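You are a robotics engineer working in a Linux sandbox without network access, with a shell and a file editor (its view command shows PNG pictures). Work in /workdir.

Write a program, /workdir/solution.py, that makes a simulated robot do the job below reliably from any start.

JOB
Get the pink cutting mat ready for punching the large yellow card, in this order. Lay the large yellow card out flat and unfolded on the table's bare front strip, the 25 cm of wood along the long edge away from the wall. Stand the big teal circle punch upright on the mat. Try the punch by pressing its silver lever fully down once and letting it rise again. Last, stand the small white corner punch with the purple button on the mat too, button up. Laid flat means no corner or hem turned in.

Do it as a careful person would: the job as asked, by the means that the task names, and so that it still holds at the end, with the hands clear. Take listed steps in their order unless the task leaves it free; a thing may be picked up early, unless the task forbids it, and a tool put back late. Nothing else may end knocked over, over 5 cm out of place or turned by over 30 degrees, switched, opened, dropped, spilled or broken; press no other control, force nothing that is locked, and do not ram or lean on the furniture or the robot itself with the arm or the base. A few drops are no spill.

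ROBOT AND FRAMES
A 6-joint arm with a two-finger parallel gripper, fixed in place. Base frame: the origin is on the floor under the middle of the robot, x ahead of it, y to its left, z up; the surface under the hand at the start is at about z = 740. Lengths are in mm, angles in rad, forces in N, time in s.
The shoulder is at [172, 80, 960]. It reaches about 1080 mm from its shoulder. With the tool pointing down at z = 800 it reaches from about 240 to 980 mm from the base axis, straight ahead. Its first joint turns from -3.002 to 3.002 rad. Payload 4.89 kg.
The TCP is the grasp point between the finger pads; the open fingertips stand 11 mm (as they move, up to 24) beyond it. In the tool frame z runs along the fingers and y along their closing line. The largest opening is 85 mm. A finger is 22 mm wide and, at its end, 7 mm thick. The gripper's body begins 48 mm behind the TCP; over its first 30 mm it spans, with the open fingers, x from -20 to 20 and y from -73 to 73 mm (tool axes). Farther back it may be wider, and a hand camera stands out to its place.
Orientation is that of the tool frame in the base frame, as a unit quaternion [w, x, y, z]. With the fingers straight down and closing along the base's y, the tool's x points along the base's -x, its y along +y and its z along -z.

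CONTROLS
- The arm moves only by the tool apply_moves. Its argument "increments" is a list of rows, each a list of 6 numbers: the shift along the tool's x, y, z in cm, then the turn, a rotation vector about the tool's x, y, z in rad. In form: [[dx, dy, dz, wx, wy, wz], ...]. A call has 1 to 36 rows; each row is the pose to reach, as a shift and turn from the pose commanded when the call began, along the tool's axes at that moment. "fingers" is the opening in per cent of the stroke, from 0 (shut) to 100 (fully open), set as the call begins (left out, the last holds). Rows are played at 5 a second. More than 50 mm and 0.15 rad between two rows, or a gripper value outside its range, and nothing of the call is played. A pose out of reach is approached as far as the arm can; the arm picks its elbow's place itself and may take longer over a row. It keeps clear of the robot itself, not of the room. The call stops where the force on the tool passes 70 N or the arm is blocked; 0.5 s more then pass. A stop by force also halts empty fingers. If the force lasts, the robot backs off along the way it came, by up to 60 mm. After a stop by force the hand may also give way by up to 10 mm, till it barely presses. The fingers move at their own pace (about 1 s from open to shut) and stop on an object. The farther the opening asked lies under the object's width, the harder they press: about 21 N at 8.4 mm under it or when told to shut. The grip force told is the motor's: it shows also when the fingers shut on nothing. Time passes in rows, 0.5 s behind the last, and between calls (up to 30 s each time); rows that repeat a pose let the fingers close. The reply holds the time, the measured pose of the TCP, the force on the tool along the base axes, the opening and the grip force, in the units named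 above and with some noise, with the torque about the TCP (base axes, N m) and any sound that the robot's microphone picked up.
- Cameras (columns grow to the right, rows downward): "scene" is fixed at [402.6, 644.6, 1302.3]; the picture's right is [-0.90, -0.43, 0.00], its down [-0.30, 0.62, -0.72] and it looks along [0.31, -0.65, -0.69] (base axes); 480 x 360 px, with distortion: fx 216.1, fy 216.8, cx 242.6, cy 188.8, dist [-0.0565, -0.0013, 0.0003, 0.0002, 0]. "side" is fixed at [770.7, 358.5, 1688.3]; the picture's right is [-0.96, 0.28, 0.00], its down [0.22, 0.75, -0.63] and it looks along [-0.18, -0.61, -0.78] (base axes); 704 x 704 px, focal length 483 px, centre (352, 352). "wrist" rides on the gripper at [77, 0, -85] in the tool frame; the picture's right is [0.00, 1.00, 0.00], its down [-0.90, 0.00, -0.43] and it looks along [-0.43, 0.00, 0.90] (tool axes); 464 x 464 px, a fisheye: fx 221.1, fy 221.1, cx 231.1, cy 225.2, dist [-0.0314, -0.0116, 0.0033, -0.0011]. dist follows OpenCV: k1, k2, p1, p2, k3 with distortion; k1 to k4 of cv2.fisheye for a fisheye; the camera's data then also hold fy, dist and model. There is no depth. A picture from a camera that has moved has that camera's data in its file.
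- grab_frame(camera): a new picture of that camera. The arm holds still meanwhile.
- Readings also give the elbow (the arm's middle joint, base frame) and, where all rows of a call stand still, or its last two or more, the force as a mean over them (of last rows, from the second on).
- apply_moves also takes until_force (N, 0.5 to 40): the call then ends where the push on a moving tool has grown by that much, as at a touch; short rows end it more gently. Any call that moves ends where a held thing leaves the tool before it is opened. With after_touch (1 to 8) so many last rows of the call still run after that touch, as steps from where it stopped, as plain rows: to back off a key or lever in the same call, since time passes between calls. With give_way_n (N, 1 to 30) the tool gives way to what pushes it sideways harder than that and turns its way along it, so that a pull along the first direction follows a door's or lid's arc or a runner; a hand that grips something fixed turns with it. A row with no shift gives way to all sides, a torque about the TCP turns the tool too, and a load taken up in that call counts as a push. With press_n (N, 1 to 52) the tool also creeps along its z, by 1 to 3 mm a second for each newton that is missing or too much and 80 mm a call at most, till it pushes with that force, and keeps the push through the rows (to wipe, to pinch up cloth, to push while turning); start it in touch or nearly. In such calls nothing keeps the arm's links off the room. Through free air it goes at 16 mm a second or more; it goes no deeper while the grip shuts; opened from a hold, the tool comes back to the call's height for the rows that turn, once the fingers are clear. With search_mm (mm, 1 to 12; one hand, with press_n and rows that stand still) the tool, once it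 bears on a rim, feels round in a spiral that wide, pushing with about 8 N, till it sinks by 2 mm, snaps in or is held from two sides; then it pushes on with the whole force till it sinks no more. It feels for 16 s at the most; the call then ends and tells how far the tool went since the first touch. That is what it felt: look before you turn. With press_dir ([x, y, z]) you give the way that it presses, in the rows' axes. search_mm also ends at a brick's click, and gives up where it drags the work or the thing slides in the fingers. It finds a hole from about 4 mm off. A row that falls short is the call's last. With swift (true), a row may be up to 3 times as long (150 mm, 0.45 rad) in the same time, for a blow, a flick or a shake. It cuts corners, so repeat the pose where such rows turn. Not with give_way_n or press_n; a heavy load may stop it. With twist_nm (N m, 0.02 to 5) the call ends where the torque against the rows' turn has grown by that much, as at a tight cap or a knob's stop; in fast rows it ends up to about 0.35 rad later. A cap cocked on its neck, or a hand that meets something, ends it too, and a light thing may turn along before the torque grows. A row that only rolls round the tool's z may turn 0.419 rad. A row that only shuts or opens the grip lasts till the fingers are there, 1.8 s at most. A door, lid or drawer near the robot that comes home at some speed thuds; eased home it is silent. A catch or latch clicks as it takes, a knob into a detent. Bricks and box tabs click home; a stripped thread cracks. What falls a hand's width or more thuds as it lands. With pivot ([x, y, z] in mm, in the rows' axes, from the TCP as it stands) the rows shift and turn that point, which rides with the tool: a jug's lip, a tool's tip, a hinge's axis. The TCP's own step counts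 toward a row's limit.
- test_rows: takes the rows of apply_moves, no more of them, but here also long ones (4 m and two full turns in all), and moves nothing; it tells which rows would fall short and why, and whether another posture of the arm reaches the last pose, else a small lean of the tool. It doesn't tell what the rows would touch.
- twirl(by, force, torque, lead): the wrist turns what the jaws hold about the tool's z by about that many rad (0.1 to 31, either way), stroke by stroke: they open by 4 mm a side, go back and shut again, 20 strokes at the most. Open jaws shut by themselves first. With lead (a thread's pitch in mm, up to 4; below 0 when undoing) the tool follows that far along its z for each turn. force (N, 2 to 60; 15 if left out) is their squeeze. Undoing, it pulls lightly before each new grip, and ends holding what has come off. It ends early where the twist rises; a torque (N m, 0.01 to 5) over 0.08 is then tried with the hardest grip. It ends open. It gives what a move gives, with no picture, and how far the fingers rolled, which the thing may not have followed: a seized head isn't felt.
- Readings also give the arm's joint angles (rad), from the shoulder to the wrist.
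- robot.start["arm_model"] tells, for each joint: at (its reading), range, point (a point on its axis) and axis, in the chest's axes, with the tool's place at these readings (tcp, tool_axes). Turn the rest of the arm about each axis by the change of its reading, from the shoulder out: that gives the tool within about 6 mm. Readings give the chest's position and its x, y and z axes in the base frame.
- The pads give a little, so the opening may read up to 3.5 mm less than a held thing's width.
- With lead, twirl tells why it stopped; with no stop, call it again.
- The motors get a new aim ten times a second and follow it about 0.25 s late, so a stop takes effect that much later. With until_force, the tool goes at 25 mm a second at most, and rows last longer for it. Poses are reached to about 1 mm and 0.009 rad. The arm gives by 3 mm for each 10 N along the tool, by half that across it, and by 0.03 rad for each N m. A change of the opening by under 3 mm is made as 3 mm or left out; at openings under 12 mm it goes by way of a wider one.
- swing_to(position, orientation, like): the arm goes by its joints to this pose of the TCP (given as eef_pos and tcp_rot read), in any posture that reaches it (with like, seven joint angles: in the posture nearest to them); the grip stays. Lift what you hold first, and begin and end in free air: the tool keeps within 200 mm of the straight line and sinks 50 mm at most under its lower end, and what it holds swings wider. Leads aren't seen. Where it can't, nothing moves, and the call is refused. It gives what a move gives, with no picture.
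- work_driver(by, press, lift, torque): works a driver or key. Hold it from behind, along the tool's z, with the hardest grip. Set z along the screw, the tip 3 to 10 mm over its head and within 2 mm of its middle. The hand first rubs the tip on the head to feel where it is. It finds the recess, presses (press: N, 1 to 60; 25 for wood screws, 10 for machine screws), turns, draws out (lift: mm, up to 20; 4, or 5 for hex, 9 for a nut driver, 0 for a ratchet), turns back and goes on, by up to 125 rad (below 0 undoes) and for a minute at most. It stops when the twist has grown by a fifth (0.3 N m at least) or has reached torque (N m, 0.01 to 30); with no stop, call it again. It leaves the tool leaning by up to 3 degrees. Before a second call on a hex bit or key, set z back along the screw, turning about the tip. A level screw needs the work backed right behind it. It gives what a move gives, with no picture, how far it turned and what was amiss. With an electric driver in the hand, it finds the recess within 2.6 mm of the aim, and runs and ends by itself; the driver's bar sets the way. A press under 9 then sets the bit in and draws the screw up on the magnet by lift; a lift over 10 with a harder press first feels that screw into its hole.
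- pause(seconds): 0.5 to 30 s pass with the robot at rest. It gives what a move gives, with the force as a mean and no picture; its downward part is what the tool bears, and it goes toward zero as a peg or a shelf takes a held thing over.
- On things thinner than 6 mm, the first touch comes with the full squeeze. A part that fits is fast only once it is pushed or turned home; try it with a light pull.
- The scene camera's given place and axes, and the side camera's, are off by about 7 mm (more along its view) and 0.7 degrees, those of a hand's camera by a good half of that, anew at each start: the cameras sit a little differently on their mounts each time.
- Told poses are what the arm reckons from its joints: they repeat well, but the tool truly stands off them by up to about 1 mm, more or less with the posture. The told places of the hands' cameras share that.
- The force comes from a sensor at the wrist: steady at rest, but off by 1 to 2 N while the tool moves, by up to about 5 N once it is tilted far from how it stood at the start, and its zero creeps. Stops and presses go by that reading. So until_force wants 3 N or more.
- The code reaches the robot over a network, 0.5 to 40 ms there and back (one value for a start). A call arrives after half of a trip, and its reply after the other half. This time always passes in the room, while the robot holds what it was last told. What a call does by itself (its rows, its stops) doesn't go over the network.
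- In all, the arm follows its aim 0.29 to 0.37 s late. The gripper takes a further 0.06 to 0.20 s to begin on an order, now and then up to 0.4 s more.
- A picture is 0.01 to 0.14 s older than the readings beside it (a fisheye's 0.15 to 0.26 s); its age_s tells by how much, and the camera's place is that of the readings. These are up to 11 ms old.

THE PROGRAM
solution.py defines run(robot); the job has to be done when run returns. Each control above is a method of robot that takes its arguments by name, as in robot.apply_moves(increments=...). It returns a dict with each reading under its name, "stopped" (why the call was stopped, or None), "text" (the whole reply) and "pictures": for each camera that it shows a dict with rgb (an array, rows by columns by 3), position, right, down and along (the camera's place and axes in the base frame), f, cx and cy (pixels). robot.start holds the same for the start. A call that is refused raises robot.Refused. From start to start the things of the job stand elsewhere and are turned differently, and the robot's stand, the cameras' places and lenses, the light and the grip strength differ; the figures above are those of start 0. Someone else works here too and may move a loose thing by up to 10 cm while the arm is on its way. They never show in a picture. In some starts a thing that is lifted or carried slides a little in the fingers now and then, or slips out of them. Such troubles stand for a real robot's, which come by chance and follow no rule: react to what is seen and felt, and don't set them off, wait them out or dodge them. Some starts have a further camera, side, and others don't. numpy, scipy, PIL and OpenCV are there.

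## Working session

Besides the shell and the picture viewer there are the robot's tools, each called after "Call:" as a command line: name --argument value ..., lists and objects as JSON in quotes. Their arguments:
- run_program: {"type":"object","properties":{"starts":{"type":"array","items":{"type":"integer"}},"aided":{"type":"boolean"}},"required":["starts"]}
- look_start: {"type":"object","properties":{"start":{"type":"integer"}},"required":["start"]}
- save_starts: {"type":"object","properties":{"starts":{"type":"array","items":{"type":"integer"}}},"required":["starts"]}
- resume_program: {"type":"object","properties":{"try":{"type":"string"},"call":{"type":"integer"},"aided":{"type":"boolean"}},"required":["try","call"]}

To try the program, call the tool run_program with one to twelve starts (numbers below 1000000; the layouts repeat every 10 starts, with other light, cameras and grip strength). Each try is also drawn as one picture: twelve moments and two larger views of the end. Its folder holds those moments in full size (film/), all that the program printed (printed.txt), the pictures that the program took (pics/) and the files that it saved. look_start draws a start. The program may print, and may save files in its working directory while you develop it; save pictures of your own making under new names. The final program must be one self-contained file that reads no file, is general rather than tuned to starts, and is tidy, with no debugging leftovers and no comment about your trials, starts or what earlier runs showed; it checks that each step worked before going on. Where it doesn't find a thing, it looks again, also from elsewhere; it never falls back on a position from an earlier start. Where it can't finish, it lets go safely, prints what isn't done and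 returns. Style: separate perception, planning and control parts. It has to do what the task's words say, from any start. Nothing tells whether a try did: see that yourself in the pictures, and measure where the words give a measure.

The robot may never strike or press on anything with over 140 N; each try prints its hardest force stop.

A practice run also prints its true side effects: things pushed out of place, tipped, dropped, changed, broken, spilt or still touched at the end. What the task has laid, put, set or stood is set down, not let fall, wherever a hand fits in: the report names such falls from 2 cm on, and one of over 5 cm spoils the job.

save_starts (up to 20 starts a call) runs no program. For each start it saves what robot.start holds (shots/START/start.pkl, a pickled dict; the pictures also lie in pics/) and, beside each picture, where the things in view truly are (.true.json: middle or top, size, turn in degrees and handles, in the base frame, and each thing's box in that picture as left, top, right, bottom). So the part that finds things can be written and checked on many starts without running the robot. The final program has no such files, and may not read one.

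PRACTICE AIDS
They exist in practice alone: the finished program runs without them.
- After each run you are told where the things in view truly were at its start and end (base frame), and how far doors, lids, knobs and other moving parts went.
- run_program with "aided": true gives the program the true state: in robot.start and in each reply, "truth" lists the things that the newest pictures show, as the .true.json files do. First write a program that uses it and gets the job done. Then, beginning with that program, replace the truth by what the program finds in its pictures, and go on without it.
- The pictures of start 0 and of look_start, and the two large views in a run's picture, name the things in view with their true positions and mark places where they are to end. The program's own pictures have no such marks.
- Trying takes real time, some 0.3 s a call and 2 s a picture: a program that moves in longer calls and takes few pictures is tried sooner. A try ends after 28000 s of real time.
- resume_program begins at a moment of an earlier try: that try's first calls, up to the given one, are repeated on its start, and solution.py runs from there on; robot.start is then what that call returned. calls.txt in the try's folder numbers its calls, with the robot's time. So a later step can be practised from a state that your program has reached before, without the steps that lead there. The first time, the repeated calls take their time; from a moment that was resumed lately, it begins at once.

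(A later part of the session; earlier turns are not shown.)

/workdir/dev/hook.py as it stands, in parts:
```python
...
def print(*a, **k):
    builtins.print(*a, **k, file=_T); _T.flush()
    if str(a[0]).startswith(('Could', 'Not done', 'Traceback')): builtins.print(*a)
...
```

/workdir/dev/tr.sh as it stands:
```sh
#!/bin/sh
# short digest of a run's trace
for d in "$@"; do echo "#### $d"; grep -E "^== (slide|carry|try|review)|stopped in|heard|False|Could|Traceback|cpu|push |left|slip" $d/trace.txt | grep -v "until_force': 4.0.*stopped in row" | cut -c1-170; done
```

Call:
run_program --starts '[410,421,432,443,454,465,476,487,498,509]'

```text
start 410: the program ran to its end; ended at 309 s after 172 calls; force stops 0; side effects: none; picture: runs/025_start410/film.png
truly, at the start (base frame, mm): perforated card middle [693.0, -304.0, 744.0], its own corners [[622.0, -201.0, 742.0], [614.0, -400.0, 742.0], [764.0, -406.0, 742.0], [772.0, -207.0, 742.0]], 100% lying open; table front strip top [360.0, -300.0, 740.0], turned -90.0 degrees; circle punch middle [997.0, -130.0, 781.0], turned -90.0 degrees; pink cutting mat top [700.0, -300.0, 742.0], turned -90.0 degrees; circle punch lever middle [1021.0, -130.0, 850.0], turned to -0.0 degrees (shut 0.0, open 24.0); corner rounder middle [301.0, -467.0, 755.0], turned 15.0 degrees; corner rounder button middle [295.0, -448.0, 779.0], slid to -0.0 (shut 0.0, open 8.0)
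truly, at the end (base frame, mm): perforated card middle [355.0, -261.0, 742.0], its own corners [[280.0, -160.0, 740.0], [279.0, -360.0, 740.0], [429.0, -361.0, 740.0], [430.0, -161.0, 740.0]], 100% lying open; table front strip top [360.0, -300.0, 740.0], turned -90.0 degrees; circle punch middle [702.0, -260.0, 783.0], turned -90.0 degrees; pink cutting mat top [699.0, -300.0, 742.0], turned -90.0 degrees; circle punch lever middle [725.0, -260.0, 852.0], turned to -0.0 degrees (shut 0.0, open 24.0); corner rounder middle [678.0, -433.0, 757.0], turned 15.0 degrees; circle punch ram middle [669.0, -260.0, 779.0], slid to -0.0 (shut 0.0, open 4.0); punch drawer middle [644.0, -260.0, 750.0], slid to 0.0 (shut 0.0, open 92.0); corner rounder button middle [673.0, -413.0, 781.0], slid to -0.0 (shut 0.0, open 8.0); cutting mat middle [699.0, -300.0, 741.0], turned -90.0 degrees; steel ruler middle [700.0, -129.0, 742.0], turned 179.0 degrees; paper strip middle [600.0, -564.0, 740.0], its own corners [[502.0, -528.0, 740.0], [695.0, -610.0, 740.0], [699.0, -601.0, 740.0], [506.0, -519.0, 740.0]], 100% lying open; embosser upper die middle [985.0, -280.0, 767.0], slid to -0.0 (shut 0.0, open 4.0); embosser lever middle [1029.0, -280.0, 835.0], turned to -0.0 degrees (shut 0.0, open 28.0); glue stick cap middle [705.0, -665.0, 816.0], turned -90.0 degrees; seal embosser middle [1026.0, -280.0, 774.0], turned -90.0 degrees
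truly, parts that move: circle punch lever turns from 0 (shut) to 24 (open) degrees: -0 at the start, -0 to 24 on the way, -0 at the end; corner rounder button slides from 0 (shut) to 8 (open) mm: -0 at the start, -0 to -0 on the way, -0 at the end; circle punch ram slides from 0 (shut) to 4 (open) mm: -0 at the start, -0 to 4 on the way, -0 at the end; embosser lever turns from 0 (shut) to 28 (open) degrees: -0 at the start, -0 to -0 on the way, -0 at the end; punch drawer slides from 0 (shut) to 92 (open) mm: 0 at the start, 0 to 0 on the way, 0 at the end; embosser upper die slides from 0 (shut) to 4 (open) mm: -0 at the start, -0 to -0 on the way, -0 at the end; stars drawer slides from 0 (shut) to 100 (open) mm: 0 at the start, 0 to 0 on the way, 0 at the end; tags drawer slides from 0 (shut) to 100 (open) mm: 0 at the start, 0 to 0 on the way, 0 at the end

start 421: the program ran to its end; ended at 339 s after 185 calls; force stops 0; side effects: none; picture: runs/025_start421/film.png
truly, at the start (base frame, mm): perforated card middle [693.0, -254.0, 744.0], its own corners [[622.0, -151.0, 742.0], [614.0, -350.0, 742.0], [764.0, -356.0, 742.0], [772.0, -157.0, 742.0]], 100% lying open; table front strip top [360.0, -250.0, 740.0], turned -90.0 degrees; circle punch middle [1014.0, -89.0, 781.0], turned -110.0 degrees; pink cutting mat top [700.0, -250.0, 742.0], turned -90.0 degrees; circle punch lever middle [1035.0, -97.0, 850.0], turned to -0.0 degrees (shut 0.0, open 24.0); corner rounder middle [345.0, -605.0, 755.0], turned 164.0 degrees; corner rounder button middle [339.0, -624.0, 779.0], slid to -0.0 (shut 0.0, open 8.0); paper strip middle [600.0, -514.0, 740.0], its own corners [[502.0, -478.0, 740.0], [695.0, -560.0, 740.0], [699.0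, -551.0, 740.0], [506.0, -469.0, 740.0]], 100% lying open; paper folding stick middle [585.0, -625.0, 743.0], turned -4.0 degrees; glue stick cap middle [705.0, -615.0, 816.0], turned -90.0 degrees
truly, at the end (base frame, mm): perforated card middle [354.0, -253.0, 742.0], its own corners [[277.0, -155.0, 740.0], [280.0, -354.0, 740.0], [430.0, -352.0, 740.0], [427.0, -153.0, 740.0]], 100% lying open; table front strip top [360.0, -250.0, 740.0], turned -90.0 degrees; circle punch middle [703.0, -211.0, 783.0], turned -90.0 degrees; pink cutting mat top [700.0, -250.0, 742.0], turned -90.0 degrees; circle punch lever middle [726.0, -211.0, 852.0], turned to -0.0 degrees (shut 0.0, open 24.0); corner rounder middle [700.0, -378.0, 757.0], turned 160.0 degrees; circle punch ram middle [670.0, -211.0, 779.0], slid to -0.0 (shut 0.0, open 4.0); punch drawer middle [644.0, -211.0, 750.0], slid to 0.0 (shut 0.0, open 92.0); cutting mat middle [700.0, -250.0, 741.0], turned -90.0 degrees; corner rounder button middle [693.0, -397.0, 781.0], slid to -0.0 (shut 0.0, open 8.0); steel ruler middle [700.0, -79.0, 742.0], turned 179.0 degrees; paper strip middle [600.0, -514.0, 740.0], its own corners [[502.0, -478.0, 740.0], [695.0, -560.0, 740.0], [699.0, -551.0, 740.0], [506.0, -469.0, 740.0]], 100% lying open; embosser upper die middle [985.0, -230.0, 767.0], slid to -0.0 (shut 0.0, open 4.0); embosser lever middle [1029.0, -230.0, 835.0], turned to -0.0 degrees (shut 0.0, open 28.0); glue stick cap middle [705.0, -615.0, 816.0], turned -90.0 degrees; seal embosser middle [1026.0, -230.0, 774.0], turned -90.0 degrees
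truly, parts that move: circle punch lever turns from 0 (shut) to 24 (open) degrees: -0 at the start, -0 to 24 on the way, -0 at the end; corner rounder button slides from 0 (shut) to 8 (open) mm: -0 at the start, -0 to -0 on the way, -0 at the end; embosser lever turns from 0 (shut) to 28 (open) degrees: -0 at the start, -0 to -0 on the way, -0 at the end; embosser upper die slides from 0 (shut) to 4 (open) mm: -0 at the start, -0 to -0 on the way, -0 at the end; circle punch ram slides from 0 (shut) to 4 (open) mm: -0 at the start, -0 to 4 on the way, -0 at the end; punch drawer slides from 0 (shut) to 92 (open) mm: 0 at the start, 0 to 0 on the way, 0 at the end; stars drawer slides from 0 (shut) to 100 (open) mm: 0 at the start, 0 to 0 on the way, 0 at the end; tags drawer slides from 0 (shut) to 100 (open) mm: 0 at the start, 0 to 0 on the way, 0 at the end

start 432: the program ran to its end; ended at 295 s after 167 calls; force stops 0; side effects: none; picture: runs/025_start432/film.png
truly, at the start (base frame, mm): perforated card middle [743.0, -304.0, 744.0], its own corners [[672.0, -201.0, 742.0], [664.0, -401.0, 742.0], [814.0, -407.0, 742.0], [822.0, -207.0, 742.0]], 100% lying open; table front strip top [410.0, -300.0, 740.0], turned -90.0 degrees; circle punch middle [1047.0, -130.0, 781.0], turned -90.0 degrees; pink cutting mat top [750.0, -300.0, 742.0], turned -90.0 degrees; circle punch lever middle [1071.0, -130.0, 850.0], turned to -0.0 degrees (shut 0.0, open 24.0); corner rounder middle [505.0, -441.0, 755.0], turned -16.0 degrees; perforated card middle [645.0, 135.0, 742.0], its own corners [[567.0, 232.0, 740.0], [574.0, 32.0, 740.0], [723.0, 38.0, 740.0], [717.0, 237.0, 740.0]], 100% lying open; message slip middle [595.0, 315.0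, 740.0], its own corners [[557.0, 352.0, 740.0], [579.0, 265.0, 742.0], [633.0, 278.0, 740.0], [611.0, 365.0, 740.0]], 100% lying open; message slip middle [690.0, 310.0, 740.0], its own corners [[673.0, 360.0, 742.0], [653.0, 272.0, 740.0], [707.0, 260.0, 740.0], [727.0, 348.0, 740.0]], 100% lying open; bookmark middle [640.0, 420.0, 740.0], its own corners [[573.0, 389.0, 741.0], [712.0, 406.0, 740.0], [707.0, 451.0, 740.0], [568.0, 434.0, 741.0]], 100% lying open; postcard middle [805.0, 120.0, 740.0], its own corners [[767.0, 201.0, 740.0], [744.0, 55.0, 742.0], [843.0, 39.0, 740.0], [866.0, 185.0, 740.0]], 100% lying open; paper square middle [795.0, 285.0, 740.0], its own corners [[742.0, 305.0, 740.0], [775.0, 232.0, 742.0], [848.0, 265.0, 740.0], [815.0, 338.0, 740.0]], 100% lying open
truly, at the end (base frame, mm): perforated card middle [403.0, -219.0, 742.0], its own corners [[328.0, -120.0, 740.0], [329.0, -319.0, 740.0], [479.0, -319.0, 740.0], [478.0, -119.0, 740.0]], 100% lying open; table front strip top [410.0, -300.0, 740.0], turned -90.0 degrees; circle punch middle [750.0, -260.0, 783.0], turned -90.0 degrees; pink cutting mat top [750.0, -300.0, 742.0], turned -90.0 degrees; circle punch lever middle [774.0, -260.0, 852.0], turned to -0.0 degrees (shut 0.0, open 24.0); corner rounder middle [727.0, -432.0, 757.0], turned -16.0 degrees; punch drawer middle [692.0, -260.0, 750.0], slid to 0.0 (shut 0.0, open 92.0); corner rounder button middle [733.0, -413.0, 781.0], slid to -0.0 (shut 0.0, open 8.0); cutting mat middle [750.0, -300.0, 741.0], turned -90.0 degrees; steel ruler middle [750.0, -129.0, 742.0], turned 179.0 degrees; paper strip middle [650.0, -564.0, 740.0], its own corners [[552.0, -528.0, 740.0], [745.0, -610.0, 740.0], [749.0, -601.0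, 740.0], [555.0, -519.0, 740.0]], 100% lying open; embosser upper die middle [1035.0, -280.0, 767.0], slid to -0.0 (shut 0.0, open 4.0); embosser lever middle [1079.0, -280.0, 835.0], turned to -0.0 degrees (shut 0.0, open 28.0); glue stick cap middle [755.0, -665.0, 816.0], turned -90.0 degrees; paper scrap middle [945.0, -15.0, 741.0], its own corners [[910.0, -1.0, 740.0], [973.0, -41.0, 742.0], [980.0, -29.0, 742.0], [917.0, 11.0, 740.0]], 100% lying open; seal embosser middle [1076.0, -280.0, 774.0], turned -90.0 degrees
truly, parts that move: circle punch lever turns from 0 (shut) to 24 (open) degrees: -0 at the start, -0 to 24 on the way, -0 at the end; corner rounder button slides from 0 (shut) to 8 (open) mm: -0 at the start, -0 to -0 on the way, -0 at the end; punch drawer slides from 0 (shut) to 92 (open) mm: 0 at the start, 0 to 0 on the way, 0 at the end; embosser lever turns from 0 (shut) to 28 (open) degrees: -0 at the start, -0 to -0 on the way, -0 at the end; embosser upper die slides from 0 (shut) to 4 (open) mm: -0 at the start, -0 to -0 on the way, -0 at the end; stars drawer slides from 0 (shut) to 100 (open) mm: 0 at the start, 0 to 0 on the way, 0 at the end; circle punch ram slides from 0 (shut) to 4 (open) mm: -0 at the start, -0 to -0 on the way, -0 at the end; tags drawer slides from 0 (shut) to 100 (open) mm: 0 at the start, 0 to 0 on the way, 0 at the end

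start 443: the program ran to its end; ended at 491 s after 268 calls; force stops 0; side effects: none; picture: runs/025_start443/film.png
truly, at the start (base frame, mm): perforated card middle [643.0, -254.0, 744.0], its own corners [[572.0, -151.0, 742.0], [564.0, -351.0, 742.0], [714.0, -357.0, 742.0], [722.0, -157.0, 742.0]], 100% lying open; table front strip top [310.0, -250.0, 740.0], turned -90.0 degrees; circle punch middle [965.0, -65.0, 781.0], turned 2.0 degrees; pink cutting mat top [650.0, -250.0, 742.0], turned -90.0 degrees; circle punch lever middle [964.0, -41.0, 850.0], turned to -0.0 degrees (shut 0.0, open 24.0); corner rounder middle [363.0, -334.0, 755.0], turned 98.0 degrees; corner rounder button middle [343.0, -337.0, 779.0], slid to -0.0 (shut 0.0, open 8.0)
truly, at the end (base frame, mm): perforated card middle [305.0, -251.0, 742.0], its own corners [[230.0, -152.0, 740.0], [231.0, -351.0, 740.0], [381.0, -351.0, 740.0], [380.0, -151.0, 740.0]], 100% lying open; table front strip top [310.0, -250.0, 740.0], turned -90.0 degrees; circle punch middle [650.0, -210.0, 783.0], turned -90.0 degrees; pink cutting mat top [651.0, -250.0, 742.0], turned -90.0 degrees; circle punch lever middle [674.0, -210.0, 852.0], turned to -0.0 degrees (shut 0.0, open 24.0); corner rounder middle [633.0, -368.0, 757.0], turned 99.0 degrees; circle punch ram middle [618.0, -210.0, 779.0], slid to -0.0 (shut 0.0, open 4.0); corner rounder button middle [614.0, -371.0, 781.0], slid to -0.0 (shut 0.0, open 8.0); cutting mat middle [651.0, -250.0, 741.0], turned -90.0 degrees; punch drawer middle [592.0, -210.0, 750.0], slid to 0.0 (shut 0.0, open 92.0); steel ruler middle [651.0, -79.0, 742.0], turned 179.0 degrees; embosser upper die middle [935.0, -230.0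, 767.0], slid to -0.0 (shut 0.0, open 4.0); embosser lever middle [979.0, -230.0, 835.0], turned to -0.0 degrees (shut 0.0, open 28.0); paper strip middle [550.0, -514.0, 740.0], its own corners [[452.0, -478.0, 740.0], [645.0, -560.0, 740.0], [649.0, -551.0, 740.0], [455.0, -469.0, 740.0]], 100% lying open; seal embosser middle [976.0, -230.0, 774.0], turned -90.0 degrees; glue stick cap middle [655.0, -615.0, 816.0], turned -90.0 degrees
truly, parts that move: circle punch lever turns from 0 (shut) to 24 (open) degrees: -0 at the start, -0 to 24 on the way, -0 at the end; corner rounder button slides from 0 (shut) to 8 (open) mm: -0 at the start, -0 to -0 on the way, -0 at the end; embosser lever turns from 0 (shut) to 28 (open) degrees: -0 at the start, -0 to -0 on the way, -0 at the end; embosser upper die slides from 0 (shut) to 4 (open) mm: -0 at the start, -0 to -0 on the way, -0 at the end; circle punch ram slides from 0 (shut) to 4 (open) mm: -0 at the start, -0 to 4 on the way, -0 at the end; punch drawer slides from 0 (shut) to 92 (open) mm: 0 at the start, 0 to 0 on the way, 0 at the end; stars drawer slides from 0 (shut) to 100 (open) mm: 0 at the start, 0 to 0 on the way, 0 at the end; stapler arm turns from 0 (shut) to 10 (open) degrees: -0 at the start, -0 to -0 on the way, -0 at the end

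start 454: the program ran to its end; ended at 320 s after 170 calls; force stops 0; side effects: none; picture: runs/025_start454/film.png
truly, at the start (base frame, mm): perforated card middle [743.0, -254.0, 744.0], its own corners [[672.0, -151.0, 742.0], [664.0, -351.0, 742.0], [814.0, -357.0, 742.0], [822.0, -157.0, 742.0]], 100% lying open; table front strip top [410.0, -250.0, 740.0], turned -90.0 degrees; circle punch middle [1047.0, -80.0, 781.0], turned -90.0 degrees; pink cutting mat top [750.0, -250.0, 742.0], turned -90.0 degrees; circle punch lever middle [1071.0, -80.0, 850.0], turned to -0.0 degrees (shut 0.0, open 24.0); corner rounder middle [346.0, -607.0, 755.0], turned -32.0 degrees; cutting mat middle [750.0, -250.0, 741.0], turned -90.0 degrees
truly, at the end (base frame, mm): perforated card middle [405.0, -251.0, 742.0], its own corners [[330.0, -151.0, 740.0], [330.0, -351.0, 740.0], [480.0, -351.0, 740.0], [480.0, -151.0, 740.0]], 100% lying open; table front strip top [410.0, -250.0, 740.0], turned -90.0 degrees; circle punch middle [752.0, -208.0, 783.0], turned -90.0 degrees; pink cutting mat top [749.0, -250.0, 742.0], turned -90.0 degrees; circle punch lever middle [775.0, -208.0, 852.0], turned to -0.0 degrees (shut 0.0, open 24.0); corner rounder middle [729.0, -380.0, 757.0], turned -32.0 degrees; punch drawer middle [693.0, -208.0, 750.0], slid to 0.0 (shut 0.0, open 92.0); corner rounder button middle [739.0, -363.0, 781.0], slid to -0.0 (shut 0.0, open 8.0); cutting mat middle [749.0, -250.0, 741.0], turned -90.0 degrees; steel ruler middle [750.0, -79.0, 742.0], turned 179.0 degrees; paper strip middle [650.0, -514.0, 740.0], its own corners [[552.0, -478.0, 740.0], [745.0, -560.0, 740.0], [749.0, -551.0, 740.0], [555.0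, -469.0, 740.0]], 100% lying open; embosser upper die middle [1035.0, -230.0, 767.0], slid to -0.0 (shut 0.0, open 4.0); embosser lever middle [1079.0, -230.0, 835.0], turned to -0.0 degrees (shut 0.0, open 28.0); glue stick cap middle [755.0, -615.0, 816.0], turned -90.0 degrees; seal embosser middle [1076.0, -230.0, 774.0], turned -90.0 degrees; paper scrap middle [945.0, 35.0, 741.0], its own corners [[910.0, 49.0, 740.0], [973.0, 9.0, 742.0], [980.0, 21.0, 742.0], [917.0, 61.0, 740.0]], 100% lying open
truly, parts that move: circle punch lever turns from 0 (shut) to 24 (open) degrees: -0 at the start, -0 to 24 on the way, -0 at the end; embosser lever turns from 0 (shut) to 28 (open) degrees: -0 at the start, -0 to -0 on the way, -0 at the end; embosser upper die slides from 0 (shut) to 4 (open) mm: -0 at the start, -0 to -0 on the way, -0 at the end; punch drawer slides from 0 (shut) to 92 (open) mm: 0 at the start, 0 to 0 on the way, 0 at the end; corner rounder button slides from 0 (shut) to 8 (open) mm: -0 at the start, -0 to -0 on the way, -0 at the end; circle punch ram slides from 0 (shut) to 4 (open) mm: -0 at the start, -0 to -0 on the way, -0 at the end; stars drawer slides from 0 (shut) to 100 (open) mm: 0 at the start, 0 to 0 on the way, 0 at the end; tags drawer slides from 0 (shut) to 100 (open) mm: 0 at the start, 0 to 0 on the way, 0 at the end

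start 465: the program ran to its end; ended at 518 s after 281 calls; force stops 0; side effects: none; picture: runs/025_start465/film.png
truly, at the start (base frame, mm): perforated card middle [643.0, -204.0, 744.0], its own corners [[572.0, -101.0, 742.0], [564.0, -301.0, 742.0], [714.0, -307.0, 742.0], [722.0, -107.0, 742.0]], 100% lying open; table front strip top [310.0, -200.0, 740.0], turned -90.0 degrees; circle punch middle [945.0, -29.0, 781.0], turned -180.0 degrees; pink cutting mat top [650.0, -200.0, 742.0], turned -90.0 degrees; circle punch lever middle [945.0, -52.0, 850.0], turned to -0.0 degrees (shut 0.0, open 24.0); corner rounder middle [341.0, -359.0, 755.0], turned -76.0 degrees; cutting mat middle [650.0, -200.0, 741.0], turned -90.0 degrees; steel ruler middle [651.0, -29.0, 742.0], turned 179.0 degrees; corner rounder button middle [360.0, -354.0, 779.0], slid to -0.0 (shut 0.0, open 8.0)
truly, at the end (base frame, mm): perforated card middle [307.0, -201.0, 742.0], its own corners [[232.0, -101.0, 740.0], [232.0, -301.0, 740.0], [382.0, -301.0, 740.0], [382.0, -101.0, 740.0]], 100% lying open; table front strip top [310.0, -200.0, 740.0], turned -90.0 degrees; circle punch middle [651.0, -227.0, 783.0], turned 89.0 degrees; pink cutting mat top [650.0, -198.0, 742.0], turned -90.0 degrees; circle punch lever middle [628.0, -227.0, 852.0], turned to -0.0 degrees (shut 0.0, open 24.0); corner rounder middle [590.0, -106.0, 757.0], turned -78.0 degrees; circle punch ram middle [684.0, -227.0, 779.0], slid to -0.0 (shut 0.0, open 4.0); corner rounder button middle [609.0, -102.0, 781.0], slid to -0.0 (shut 0.0, open 8.0); punch drawer middle [710.0, -227.0, 750.0], slid to 0.2 (shut 0.0, open 92.0); cutting mat middle [650.0, -198.0,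 741.0], turned -90.0 degrees; steel ruler middle [650.0, -27.0, 742.0], turned 179.0 degrees; embosser upper die middle [935.0, -180.0, 767.0], slid to -0.0 (shut 0.0, open 4.0); embosser lever middle [979.0, -180.0, 835.0], turned to -0.0 degrees (shut 0.0, open 28.0); paper strip middle [550.0, -464.0, 740.0], its own corners [[452.0, -428.0, 740.0], [645.0, -510.0, 740.0], [649.0, -501.0, 740.0], [455.0, -419.0, 740.0]], 100% lying open; seal embosser middle [976.0, -180.0, 774.0], turned -90.0 degrees; glue stick cap middle [655.0, -565.0, 816.0], turned -90.0 degrees
truly, parts that move: circle punch lever turns from 0 (shut) to 24 (open) degrees: -0 at the start, -0 to 24 on the way, -0 at the end; corner rounder button slides from 0 (shut) to 8 (open) mm: -0 at the start, -0 to -0 on the way, -0 at the end; embosser lever turns from 0 (shut) to 28 (open) degrees: -0 at the start, -0 to -0 on the way, -0 at the end; embosser upper die slides from 0 (shut) to 4 (open) mm: -0 at the start, -0 to -0 on the way, -0 at the end; circle punch ram slides from 0 (shut) to 4 (open) mm: -0 at the start, -0 to 4 on the way, -0 at the end; stapler arm turns from 0 (shut) to 10 (open) degrees: -0 at the start, -0 to -0 on the way, -0 at the end; punch drawer slides from 0 (shut) to 92 (open) mm: 0 at the start, 0 to 0.2 on the way, 0.2 at the end; stars drawer slides from 0 (shut) to 100 (open) mm: 0 at the start, 0 to 0 on the way, 0 at the end

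start 476: the program ran to its end; ended at 305 s after 168 calls; force stops 0; side effects: none; picture: runs/025_start476/film.png
truly, at the start (base frame, mm): perforated card middle [743.0, -304.0, 744.0], its own corners [[672.0, -201.0, 742.0], [664.0, -400.0, 742.0], [814.0, -406.0, 742.0], [822.0, -207.0, 742.0]], 100% lying open; table front strip top [410.0, -300.0, 740.0], turned -90.0 degrees; circle punch middle [1047.0, -130.0, 781.0], turned -90.0 degrees; pink cutting mat top [750.0, -300.0, 742.0], turned -90.0 degrees; circle punch lever middle [1071.0, -130.0, 850.0], turned to -0.0 degrees (shut 0.0, open 24.0); corner rounder middle [460.0, -504.0, 755.0], turned -155.0 degrees; perforated card middle [645.0, 135.0, 742.0], its own corners [[567.0, 232.0, 740.0], [574.0, 33.0, 740.0], [723.0, 38.0, 740.0], [716.0, 237.0, 740.0]], 100% lying open; postcard middle [805.0, 120.0, 740.0], its own corners [[767.0, 201.0, 740.0], [744.0, 55.0, 742.0], [843.0, 39.0, 740.0], [866.0, 185.0, 740.0]], 100% lying open; message slip middle [595.0, 315.0, 740.0], its own corners [[557.0, 352.0, 740.0], [579.0, 265.0, 742.0], [633.0, 278.0, 740.0], [611.0, 365.0, 740.0]], 100% lying open
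truly, at the end (base frame, mm): perforated card middle [401.0, -300.0, 742.0], its own corners [[326.0, -200.0, 740.0], [325.0, -399.0, 740.0], [475.0, -400.0, 740.0], [476.0, -201.0, 740.0]], 100% lying open; table front strip top [410.0, -300.0, 740.0], turned -90.0 degrees; circle punch middle [750.0, -261.0, 783.0], turned -90.0 degrees; pink cutting mat top [749.0, -300.0, 742.0], turned -90.0 degrees; circle punch lever middle [773.0, -261.0, 852.0], turned to -0.0 degrees (shut 0.0, open 24.0); corner rounder middle [727.0, -429.0, 757.0], turned -154.0 degrees; punch drawer middle [692.0, -261.0, 750.0], slid to 0.0 (shut 0.0, open 92.0); cutting mat middle [749.0, -300.0, 741.0], turned -90.0 degrees; corner rounder button middle [735.0, -447.0, 781.0], slid to -0.0 (shut 0.0, open 8.0); steel ruler middle [750.0, -129.0, 742.0], turned 179.0 degrees; paper strip middle [650.0, -564.0, 740.0], its own corners [[552.0, -528.0, 740.0], [745.0, -610.0, 740.0], [749.0, -601.0, 740.0], [556.0, -519.0, 740.0]], 100% lying open; embosser upper die middle [1035.0, -280.0, 767.0], slid to -0.0 (shut 0.0, open 4.0); embosser lever middle [1079.0, -280.0, 835.0], turned to -0.0 degrees (shut 0.0, open 28.0); glue stick cap middle [755.0, -665.0, 816.0], turned -90.0 degrees; paper scrap middle [945.0, -15.0, 741.0], its own corners [[910.0, -1.0, 740.0], [973.0, -41.0, 742.0], [980.0, -29.0, 742.0], [917.0, 11.0, 740.0]], 100% lying open; seal embosser middle [1076.0, -280.0, 774.0], turned -90.0 degrees
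truly, parts that move: circle punch lever turns from 0 (shut) to 24 (open) degrees: -0 at the start, -0 to 24 on the way, -0 at the end; punch drawer slides from 0 (shut) to 92 (open) mm: 0 at the start, 0 to 0 on the way, 0 at the end; embosser lever turns from 0 (shut) to 28 (open) degrees: -0 at the start, -0 to -0 on the way, -0 at the end; embosser upper die slides from 0 (shut) to 4 (open) mm: -0 at the start, -0 to -0 on the way, -0 at the end; stars drawer slides from 0 (shut) to 100 (open) mm: 0 at the start, 0 to 0 on the way, 0 at the end; corner rounder button slides from 0 (shut) to 8 (open) mm: -0 at the start, -0 to -0 on the way, -0 at the end; circle punch ram slides from 0 (shut) to 4 (open) mm: -0 at the start, -0 to -0 on the way, -0 at the end; tags drawer slides from 0 (shut) to 100 (open) mm: 0 at the start, 0 to 0 on the way, 0 at the end

start 487: the program ran to its end; ended at 315 s after 170 calls; force stops 0; side effects: none; picture: runs/025_start487/film.png
truly, at the start (base frame, mm): perforated card middle [743.0, -254.0, 744.0], its own corners [[672.0, -151.0, 742.0], [664.0, -351.0, 742.0], [814.0, -357.0, 742.0], [822.0, -157.0, 742.0]], 100% lying open; table front strip top [410.0, -250.0, 740.0], turned -90.0 degrees; circle punch middle [1052.0, -71.0, 781.0], turned -90.0 degrees; pink cutting mat top [750.0, -250.0, 742.0], turned -90.0 degrees; circle punch lever middle [1076.0, -71.0, 850.0], turned to -0.0 degrees (shut 0.0, open 24.0); corner rounder middle [375.0, -537.0, 755.0], turned -161.0 degrees; steel ruler middle [751.0, -79.0, 742.0], turned 179.0 degrees
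truly, at the end (base frame, mm): perforated card middle [402.0, -249.0, 742.0], its own corners [[327.0, -149.0, 740.0], [326.0, -349.0, 740.0], [476.0, -350.0, 740.0], [477.0, -150.0, 740.0]], 100% lying open; table front strip top [410.0, -250.0, 740.0], turned -90.0 degrees; circle punch middle [751.0, -210.0, 783.0], turned -90.0 degrees; pink cutting mat top [749.0, -250.0, 742.0], turned -90.0 degrees; circle punch lever middle [775.0, -209.0, 852.0], turned to -0.0 degrees (shut 0.0, open 24.0); corner rounder middle [728.0, -377.0, 757.0], turned -161.0 degrees; punch drawer middle [693.0, -210.0, 750.0], slid to 0.0 (shut 0.0, open 92.0); cutting mat middle [749.0, -250.0, 741.0], turned -90.0 degrees; corner rounder button middle [735.0, -396.0, 781.0], slid to -0.0 (shut 0.0, open 8.0); steel ruler middle [750.0, -79.0, 742.0], turned 179.0 degrees; paper strip middle [650.0, -514.0, 740.0], its own corners [[552.0, -478.0, 740.0], [745.0, -560.0, 740.0], [749.0, -551.0, 740.0], [555.0, -469.0, 740.0]], 100% lying open; embosser upper die middle [1035.0, -230.0, 767.0], slid to -0.0 (shut 0.0, open 4.0); embosser lever middle [1079.0, -230.0, 835.0], turned to -0.0 degrees (shut 0.0, open 28.0); glue stick cap middle [755.0, -615.0, 816.0], turned -90.0 degrees; seal embosser middle [1076.0, -230.0, 774.0], turned -90.0 degrees; paper scrap middle [945.0, 35.0, 741.0], its own corners [[910.0, 49.0, 740.0], [973.0, 9.0, 742.0], [980.0, 21.0, 742.0], [917.0, 61.0, 740.0]], 100% lying open
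truly, parts that move: circle punch lever turns from 0 (shut) to 24 (open) degrees: -0 at the start, -0 to 24 on the way, -0 at the end; embosser lever turns from 0 (shut) to 28 (open) degrees: -0 at the start, -0 to -0 on the way, -0 at the end; embosser upper die slides from 0 (shut) to 4 (open) mm: -0 at the start, -0 to -0 on the way, -0 at the end; punch drawer slides from 0 (shut) to 92 (open) mm: 0 at the start, 0 to 0 on the way, 0 at the end; corner rounder button slides from 0 (shut) to 8 (open) mm: -0 at the start, -0 to -0 on the way, -0 at the end; circle punch ram slides from 0 (shut) to 4 (open) mm: -0 at the start, -0 to -0 on the way, -0 at the end; stars drawer slides from 0 (shut) to 100 (open) mm: 0 at the start, 0 to 0 on the way, 0 at the end; tags drawer slides from 0 (shut) to 100 (open) mm: 0 at the start, 0 to 0 on the way, 0 at the end

start 498: the program ran to its end; ended at 366 s after 209 calls; force stops 0; side effects: none; picture: runs/025_start498/film.png
truly, at the start (base frame, mm): perforated card middle [693.0, -204.0, 744.0], its own corners [[622.0, -101.0, 742.0], [614.0, -300.0, 742.0], [764.0, -306.0, 742.0], [772.0, -107.0, 742.0]], 100% lying open; table front strip top [360.0, -200.0, 740.0], turned -90.0 degrees; circle punch middle [1023.0, -64.0, 781.0], turned 77.0 degrees; pink cutting mat top [700.0, -200.0, 742.0], turned -90.0 degrees; circle punch lever middle [1001.0, -58.0, 850.0], turned to -0.0 degrees (shut 0.0, open 24.0); corner rounder middle [389.0, -324.0, 755.0], turned 97.0 degrees; corner rounder button middle [369.0, -326.0, 779.0], slid to -0.0 (shut 0.0, open 8.0); paper strip middle [600.0, -464.0, 740.0], its own corners [[502.0, -428.0, 740.0], [695.0, -510.0, 740.0], [699.0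, -501.0, 740.0], [506.0, -419.0, 740.0]], 100% lying open; cutting mat middle [700.0, -200.0, 741.0], turned -90.0 degrees; glue stick cap middle [705.0, -565.0, 816.0], turned -90.0 degrees; paper folding stick middle [585.0, -575.0, 743.0], turned -4.0 degrees; glue stick middle [705.0, -565.0, 778.0], turned -90.0 degrees
truly, at the end (base frame, mm): perforated card middle [353.0, 0.0, 742.0], its own corners [[277.0, 99.0, 740.0], [278.0, -101.0, 740.0], [428.0, -100.0, 740.0], [427.0, 100.0, 740.0]], 100% lying open; table front strip top [360.0, -200.0, 740.0], turned -90.0 degrees; circle punch middle [692.0, -160.0, 783.0], turned 90.0 degrees; pink cutting mat top [705.0, -200.0, 742.0], turned -90.0 degrees; circle punch lever middle [669.0, -161.0, 852.0], turned to -0.0 degrees (shut 0.0, open 24.0); corner rounder middle [686.0, -319.0, 757.0], turned 94.0 degrees; circle punch ram middle [725.0, -160.0, 779.0], slid to -0.0 (shut 0.0, open 4.0); corner rounder button middle [666.0, -321.0, 781.0], slid to -0.0 (shut 0.0, open 8.0); cutting mat middle [705.0, -200.0, 741.0], turned -90.0 degrees; punch drawer middle [751.0, -160.0, 750.0], slid to 0.0 (shut 0.0, open 92.0); steel ruler middle [706.0, -29.0, 742.0], turned 179.0 degrees; embosser upper die middle [985.0, -180.0, 767.0], slid to -0.0 (shut 0.0, open 4.0); embosser lever middle [1029.0, -180.0, 835.0], turned to -0.0 degrees (shut 0.0, open 28.0); paper strip middle [600.0, -464.0, 740.0], its own corners [[502.0, -428.0, 740.0], [695.0, -510.0, 740.0], [699.0, -501.0, 740.0], [506.0, -419.0, 740.0]], 100% lying open; glue stick cap middle [705.0, -565.0, 816.0], turned -90.0 degrees; seal embosser middle [1026.0, -180.0, 774.0], turned -90.0 degrees
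truly, parts that move: circle punch lever turns from 0 (shut) to 24 (open) degrees: -0 at the start, -0 to 24 on the way, -0 at the end; corner rounder button slides from 0 (shut) to 8 (open) mm: -0 at the start, -0 to -0 on the way, -0 at the end; embosser lever turns from 0 (shut) to 28 (open) degrees: -0 at the start, -0 to -0 on the way, -0 at the end; embosser upper die slides from 0 (shut) to 4 (open) mm: -0 at the start, -0 to -0 on the way, -0 at the end; circle punch ram slides from 0 (shut) to 4 (open) mm: -0 at the start, -0 to 4 on the way, -0 at the end; stapler arm turns from 0 (shut) to 10 (open) degrees: -0 at the start, -0 to -0 on the way, -0 at the end; stars drawer slides from 0 (shut) to 100 (open) mm: 0 at the start, 0 to 0 on the way, 0 at the end; punch drawer slides from 0 (shut) to 92 (open) mm: 0 at the start, 0 to 0 on the way, 0 at the end

start 509: the program ran to its end; ended at 385 s after 200 calls; force stops 0; side effects: none; picture: runs/025_start509/film.png
truly, at the start (base frame, mm): perforated card middle [643.0, -304.0, 744.0], its own corners [[572.0, -201.0, 742.0], [564.0, -400.0, 742.0], [714.0, -406.0, 742.0], [722.0, -207.0, 742.0]], 100% lying open; table front strip top [310.0, -300.0, 740.0], turned -90.0 degrees; circle punch middle [951.0, -137.0, 781.0], turned -61.0 degrees; pink cutting mat top [650.0, -300.0, 742.0], turned -90.0 degrees; circle punch lever middle [972.0, -126.0, 850.0], turned to -0.0 degrees (shut 0.0, open 24.0); corner rounder middle [334.0, -814.0, 755.0], turned -155.0 degrees; perforated card middle [545.0, 135.0, 742.0], its own corners [[467.0, 232.0, 740.0], [474.0, 33.0, 740.0], [623.0, 38.0, 740.0], [616.0, 237.0, 740.0]], 100% lying open; message slip middle [495.0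, 315.0, 740.0], its own corners [[457.0, 352.0, 740.0], [479.0, 265.0, 742.0], [533.0, 278.0, 740.0], [511.0, 365.0, 740.0]], 100% lying open; message slip middle [590.0, 310.0, 740.0], its own corners [[573.0, 360.0, 742.0], [553.0, 272.0, 740.0], [607.0, 260.0, 740.0], [627.0, 348.0, 740.0]], 100% lying open; postcard middle [705.0, 120.0, 740.0], its own corners [[667.0, 201.0, 740.0], [644.0, 55.0, 742.0], [743.0, 39.0, 740.0], [766.0, 185.0, 740.0]], 100% lying open; paper square middle [695.0, 285.0, 740.0], its own corners [[642.0, 305.0, 740.0], [675.0, 232.0, 742.0], [748.0, 265.0, 740.0], [715.0, 338.0, 740.0]], 100% lying open; bookmark middle [540.0, 420.0, 740.0], its own corners [[473.0, 389.0, 741.0], [612.0, 406.0, 740.0], [607.0, 451.0, 740.0], [468.0, 434.0, 741.0]], 100% lying open
truly, at the end (base frame, mm): perforated card middle [305.0, -303.0, 742.0], its own corners [[230.0, -203.0, 740.0], [230.0, -403.0, 740.0], [380.0, -403.0, 740.0], [380.0, -203.0, 740.0]], 100% lying open; table front strip top [310.0, -300.0, 740.0], turned -90.0 degrees; circle punch middle [653.0, -258.0, 783.0], turned -90.0 degrees; pink cutting mat top [649.0, -300.0, 742.0], turned -90.0 degrees; circle punch lever middle [676.0, -258.0, 852.0], turned to -0.0 degrees (shut 0.0, open 24.0); corner rounder middle [628.0, -428.0, 757.0], turned -153.0 degrees; circle punch ram middle [620.0, -258.0, 779.0], slid to -0.0 (shut 0.0, open 4.0); punch drawer middle [594.0, -258.0, 750.0], slid to 0.0 (shut 0.0, open 92.0); cutting mat middle [649.0, -300.0, 741.0], turned -90.0 degrees; corner rounder button middle [637.0, -446.0, 781.0], slid to -0.0 (shut 0.0, open 8.0); steel ruler middle [649.0, -129.0, 742.0], turned 179.0 degrees; embosser upper die middle [935.0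, -280.0, 767.0], slid to -0.0 (shut 0.0, open 4.0); embosser lever middle [979.0, -280.0, 835.0], turned to -0.0 degrees (shut 0.0, open 28.0); paper strip middle [550.0, -564.0, 740.0], its own corners [[452.0, -528.0, 740.0], [645.0, -610.0, 740.0], [649.0, -601.0, 740.0], [456.0, -519.0, 740.0]], 100% lying open; seal embosser middle [976.0, -280.0, 774.0], turned -90.0 degrees; glue stick cap middle [655.0, -665.0, 816.0], turned -90.0 degrees
truly, parts that move: circle punch lever turns from 0 (shut) to 24 (open) degrees: -0 at the start, -0 to 24 on the way, -0 at the end; embosser lever turns from 0 (shut) to 28 (open) degrees: -0 at the start, -0 to -0 on the way, -0 at the end; circle punch ram slides from 0 (shut) to 4 (open) mm: -0 at the start, -0 to 4 on the way, -0 at the end; punch drawer slides from 0 (shut) to 92 (open) mm: 0 at the start, 0 to 0 on the way, 0 at the end; embosser upper die slides from 0 (shut) to 4 (open) mm: -0 at the start, -0 to -0 on the way, -0 at the end; stars drawer slides from 0 (shut) to 100 (open) mm: 0 at the start, 0 to 0 on the way, 0 at the end; corner rounder button slides from 0 (shut) to 8 (open) mm: -0 at the start, -0 to -0 on the way, -0 at the end; tags drawer slides from 0 (shut) to 100 (open) mm: 0 at the start, 0 to 0 on the way, 0 at the end
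```

```bash
cd /workdir && dev/tr.sh runs/025_start* | grep -v "^== \|push True" | cut -c1-200; grep -h "push True" runs/025_start432/trace.txt runs/025_start410/trace.txt | cut -c1-600; cat runs/025_start*/printed.txt | grep -v "^$" | head; grep -n "try_circle" -A14 runs/025_start432/trace.txt | cut -c1-160; sed -n 105,135p runs/025_start432/calls.txt | cut -c1-120
```

```text
#### runs/025_start410
111 t196 apply {} [771.4, -259.2, 850.1] F [11.09, -2.77, 25.45] T [0.04, -0.45, 0.0] gap 0.0  {'heard': 'thud'}
cpu 11 s, views 47
#### runs/025_start421
cpu 11 s, views 50
#### runs/025_start432
108 t194 apply {} [819.1, -261.1, 849.5] F [1.48, -0.01, 15.79] T [0.1, -0.23, 0.03] gap 0.0  {'heard': 'thud'}
cpu 11 s, views 47
#### runs/025_start443
  -> card_is_laid False
117 t208 apply {'until_force': 6} [883.1, -54.0, 885.7] F [-0.6, 1.7, 0.1] T [-0.16, -0.11, -0.09] gap 26.4 stopped in row 6: the force on the tool changed by as much as 
  -> circle_punch_stands False
194 t356 apply {} [720.0, -209.7, 852.1] F [-4.01, 1.4, 13.48] T [-0.02, -0.05, 0.01] gap 0.0  {'heard': 'thud'}
   is_still_at False
cpu 16 s, views 77
#### runs/025_start454
108 t197 apply {} [821.9, -208.0, 851.2] F [0.15, 0.96, 15.57] T [0.04, -0.17, 0.02] gap 0.0  {'heard': 'thud'}
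cpu 12 s, views 47
#### runs/025_start465
45 t80 apply {'until_force': 6} [339.7, -475.6, 792.3] F [-0.4, -1.6, 2.1] T [0.03, -0.08, -0.02] gap 41.6 stopped in row 15: the held thing left the tool; the commanded 
  -> card_is_laid False
112 t197 apply {'until_force': 6} [857.6, -43.2, 885.5] F [-1.2, -0.9, 1.1] T [0.15, -0.17, 0.07] gap 25.9 stopped in row 8: the force on the tool changed by as much as w
  -> circle_punch_stands False
190 t347 apply {} [586.5, -226.1, 849.7] F [-10.09, -4.09, 28.34] T [-0.16, 0.43, 0.1] gap 0.0  {'heard': 'thud'}
224 t408 apply {'until_force': 6} [340.5, -407.1, 792.1] F [-0.35, 0.46, 1.52] T [0.03, 0.07, 0.01] gap 41.6 stopped in row 16: the held thing left the tool; the commande
  -> corner_punch_stands False
cpu 17 s, views 83
#### runs/025_start476
110 t198 apply {} [819.5, -259.7, 850.3] F [6.74, 0.37, 20.54] T [0.03, -0.42, -0.03] gap 0.0  {'heard': 'thud'}
cpu 12 s, views 47
#### runs/025_start487
109 t196 apply {} [821.6, -208.1, 850.5] F [5.35, -0.33, 10.79] T [-0.08, -0.31, 0.01] gap 0.0  {'heard': 'thud'}
cpu 12 s, views 47
#### runs/025_start498
71 t129 apply {'until_force': 6} [667.2, -146.2, 893.4] F [0.1, -0.6, -12.5] T [0.14, 0.18, 0.03] gap 33.5 stopped in row 10: the force on the tool changed by as much as 
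122 t214 apply {} [624.6, -160.6, 849.1] F [-8.78, 2.63, 25.79] T [0.15, 0.29, 0.01] gap 0.0  {'heard': 'thud'}
156 t274 apply {'until_force': 6} [427.0, -322.3, 792.0] F [-2.55, -0.3, 3.23] T [0.12, -0.12, 0.01] gap 41.6 stopped in row 14: the held thing left the tool; the command
  -> corner_punch_stands False
cpu 12 s, views 57
#### runs/025_start509
  -> corner_punch_stands False
cpu 12 s, views 57
   push True bottom 849.0 [(902.3, -0.0), (898.7, 5.0), (893.3, 6.3), (888.3, 7.6), (883.2, 9.1), (877.9, 10.4), (872.2, 11.2), (866.5, 12.0), (861.5, 13.0), (856.1, 13.8), (853.8, 14.1), (851.9, 14.9), (849.5, 15.8), (848.3, 17.9), (848.3, 23.8), (848.3, 27.5)]
   push True bottom 849.0 [(902.8, 0.3), (899.8, 7.9), (894.4, 9.1), (889.7, 10.8), (884.9, 12.7), (879.9, 14.9), (875.2, 16.5), (869.9, 18.3), (865.2, 19.9), (860.1, 21.2), (855.1, 22.9), (853.3, 23.7), (851.4, 24.4), (850.1, 25.4), (848.1, 26.7), (848.0, 31.4), (848.0, 36.4)]
68:== try_circle_punch call 80
69-== approach call 80
70-   find circle punch v25 q0.89 [ 749.6 -261.    -0. ] 
71-83 t153 apply {'fingers': 40} [705.6, -245.4, 990.4] F [-0.31, -0.41, 0.21] T [0.02, -0.05, 0.0] gap 33.8  
72-86 t157 apply {'until_force': 4.0} [805.1, -261.4, 1020.4] F [-0.21, 0.21, -0.38] T [-0.03, -0.02, 0.0] gap 33.8  
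73-   find circle punch v26 q0.89 [ 748.6 -261.    -0. ] 
74-88 t161 apply {'until_force': 4.0} [804.2, -260.5, 965.7] F [0.08, -0.19, 0.41] T [0.02, -0.03, 0.01] gap 33.8  
75-   find circle punch v27 q0.90 [ 749.1 -260.5   -0.3] 
76-90 t164 apply {'until_force': 4.0} [804.8, -261.2, 940.4] F [-0.04, -0.11, 0.24] T [0.0, -0.02, 0.01] gap 33.8  
77-   is_still_at True
78-92 t167 apply {'until_force': 4.0} [805.3, -260.5, 910.7] F [-0.34, -0.02, -0.01] T [-0.02, -0.04, 0.01] gap 33.8  
79-   is_still_at True
80-  -> approach (array([ 749.12, -260.52,   -0.  ]), array([ 804.78, -260.78,  910.49,   -0.  ,    0.  ,    0.  ]))
81-94 t169 apply {'fingers': 0} [805.3, -260.5, 910.7] F [-0.36, 0.06, 0.07] T [0.0, -0.06, 0.01] gap 0.0  
82-95 t170 pause {'seconds': 0.5} [805.3, -260.5, 910.7] F [-0.34, 0.03, 0.08] T [-0.01, -0.03, 0.0] gap 0.0  
105 186.8 s apply_moves
106 189.1 s apply_moves
107 191.3 s apply_moves
108 193.5 s apply_moves
109 195.8 s apply_moves
110 198.0 s apply_moves
111 200.2 s apply_moves
112 204.5 s apply_moves
113 206.9 s apply_moves
114 210.4 s apply_moves
115 211.8 s apply_moves
116 213.6 s apply_moves
117 213.7 s grab_frame
118 217.0 s apply_moves
119 217.0 s grab_frame
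120 220.3 s apply_moves
121 220.3 s grab_frame
122 220.4 s grab_frame
123 223.7 s apply_moves
124 223.7 s grab_frame
125 226.4 s apply_moves
126 226.4 s grab_frame
127 228.7 s apply_moves
128 228.7 s test_rows
129 230.8 s apply_moves
130 232.4 s apply_moves
131 233.8 s apply_moves
132 233.8 s grab_frame
133 238.0 s apply_moves
134 238.0 s grab_frame
135 240.7 s apply_moves
```

```bash
cd /workdir && cat > solution.py <<'E'
def run(robot):
    for cam in ("wrist", "scene"):
        r = robot.grab_frame(camera=cam)
        print(cam, r.get("eef_pos"), [t for t in r.get("truth", []) if "ram" in t["name"] or "circle punch lever" in t["name"]])
E
```

```text
(no output)
```

Call:
resume_program --try "025_start432" --call 111 --aided true

```text
start 432: the program ran to its end; ended at 200 s after 2 calls; force stops 0; side effects: punch lever is still touched; picture: runs/026_start432/film.png
truly, at the start (base frame, mm): perforated card middle [743.0, -304.0, 744.0], its own corners [[672.0, -201.0, 742.0], [664.0, -401.0, 742.0], [814.0, -407.0, 742.0], [822.0, -207.0, 742.0]], 100% lying open; table front strip top [410.0, -300.0, 740.0], turned -90.0 degrees; circle punch middle [1047.0, -130.0, 781.0], turned -90.0 degrees; pink cutting mat top [750.0, -300.0, 742.0], turned -90.0 degrees; circle punch lever middle [1071.0, -130.0, 850.0], turned to -0.0 degrees (shut 0.0, open 24.0); corner rounder middle [505.0, -441.0, 755.0], turned -16.0 degrees; perforated card middle [645.0, 135.0, 742.0], its own corners [[567.0, 232.0, 740.0], [574.0, 32.0, 740.0], [723.0, 38.0, 740.0], [717.0, 237.0, 740.0]], 100% lying open; message slip middle [595.0, 315.0, 740.0], its own corners [[557.0, 352.0, 740.0], [579.0, 265.0, 742.0], [633.0, 278.0, 740.0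], [611.0, 365.0, 740.0]], 100% lying open; message slip middle [690.0, 310.0, 740.0], its own corners [[673.0, 360.0, 742.0], [653.0, 272.0, 740.0], [707.0, 260.0, 740.0], [727.0, 348.0, 740.0]], 100% lying open; bookmark middle [640.0, 420.0, 740.0], its own corners [[573.0, 389.0, 741.0], [712.0, 406.0, 740.0], [707.0, 451.0, 740.0], [568.0, 434.0, 741.0]], 100% lying open; postcard middle [805.0, 120.0, 740.0], its own corners [[767.0, 201.0, 740.0], [744.0, 55.0, 742.0], [843.0, 39.0, 740.0], [866.0, 185.0, 740.0]], 100% lying open; paper square middle [795.0, 285.0, 740.0], its own corners [[742.0, 305.0, 740.0], [775.0, 232.0, 742.0], [848.0, 265.0, 740.0], [815.0, 338.0, 740.0]], 100% lying open
truly, at the end (base frame, mm): perforated card middle [403.0, -219.0, 742.0], its own corners [[328.0, -120.0, 740.0], [329.0, -319.0, 740.0], [479.0, -319.0, 740.0], [478.0, -119.0, 740.0]], 100% lying open; table front strip top [410.0, -300.0, 740.0], turned -90.0 degrees; circle punch middle [750.0, -260.0, 783.0], turned -90.0 degrees; pink cutting mat top [750.0, -300.0, 742.0], turned -90.0 degrees; circle punch lever middle [781.0, -260.0, 818.0], turned to 24.0 degrees (shut 0.0, open 24.0); corner rounder middle [505.0, -441.0, 755.0], turned -16.0 degrees; cutting mat middle [750.0, -300.0, 741.0], turned -90.0 degrees; punch drawer middle [692.0, -260.0, 750.0], slid to 0.0 (shut 0.0, open 92.0); steel ruler middle [750.0, -129.0, 742.0], turned 179.0 degrees; embosser upper die middle [1035.0, -280.0, 767.0], slid to -0.0 (shut 0.0, open 4.0); embosser lever middle [1079.0, -280.0, 835.0], turned to -0.0 degrees (shut 0.0, open 28.0); seal embosser middle [1076.0, -280.0, 774.0], turned -90.0 degrees; paper scrap middle [945.0, -15.0, 741.0], its own corners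 [[910.0, -1.0, 740.0], [973.0, -41.0, 742.0], [980.0, -29.0, 742.0], [917.0, 11.0, 740.0]], 100% lying open; paper scrap middle [1125.0, -360.0, 741.0], its own corners [[1125.0, -333.0, 740.0], [1105.0, -379.0, 742.0], [1125.0, -387.0, 742.0], [1145.0, -342.0, 740.0]], 100% lying open; corner rounder button middle [511.0, -422.0, 779.0], slid to -0.0 (shut 0.0, open 8.0); stapler arm middle [1038.0, -535.0, 771.0], turned to -0.0 degrees (shut 0.0, open 10.0)
truly, parts that move: circle punch lever turns from 0 (shut) to 24 (open) degrees: -0 at the start, -0 to 24 on the way, 24 at the end; corner rounder button slides from 0 (shut) to 8 (open) mm: -0 at the start, -0 to -0 on the way, -0 at the end; punch drawer slides from 0 (shut) to 92 (open) mm: 0 at the start, 0 to 0 on the way, 0 at the end; embosser lever turns from 0 (shut) to 28 (open) degrees: -0 at the start, -0 to -0 on the way, -0 at the end; embosser upper die slides from 0 (shut) to 4 (open) mm: -0 at the start, -0 to -0 on the way, -0 at the end; stars drawer slides from 0 (shut) to 100 (open) mm: 0 at the start, 0 to 0 on the way, 0 at the end; tags drawer slides from 0 (shut) to 100 (open) mm: 0 at the start, 0 to 0 on the way, 0 at the end; spares drawer slides from 0 (shut) to 100 (open) mm: 0 at the start, 0 to 0 on the way, 0 at the end
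wrist None [{'name': 'circle punch lever', 'centre': [781.0, -260.0, 818.0], 'handles': [[818.0, -260.0, 818.0]], 'moves': 'turns', 'axis': [0.0, 1.0, 0.0], 'pivot': [698.0, -260.0, 818.0], 'now': 24.0, 'shut_open': [0.0, 24.0]}]
scene None [{'name': 'circle punch lever', 'centre': [781.0, -260.0, 818.0], 'handles': [[818.0, -260.0, 818.0]], 'moves': 'turns', 'axis': [0.0, 1.0, 0.0], 'pivot': [698.0, -260.0, 818.0], 'now': 24.0, 'shut_open': [0.0, 24.0]}]
```

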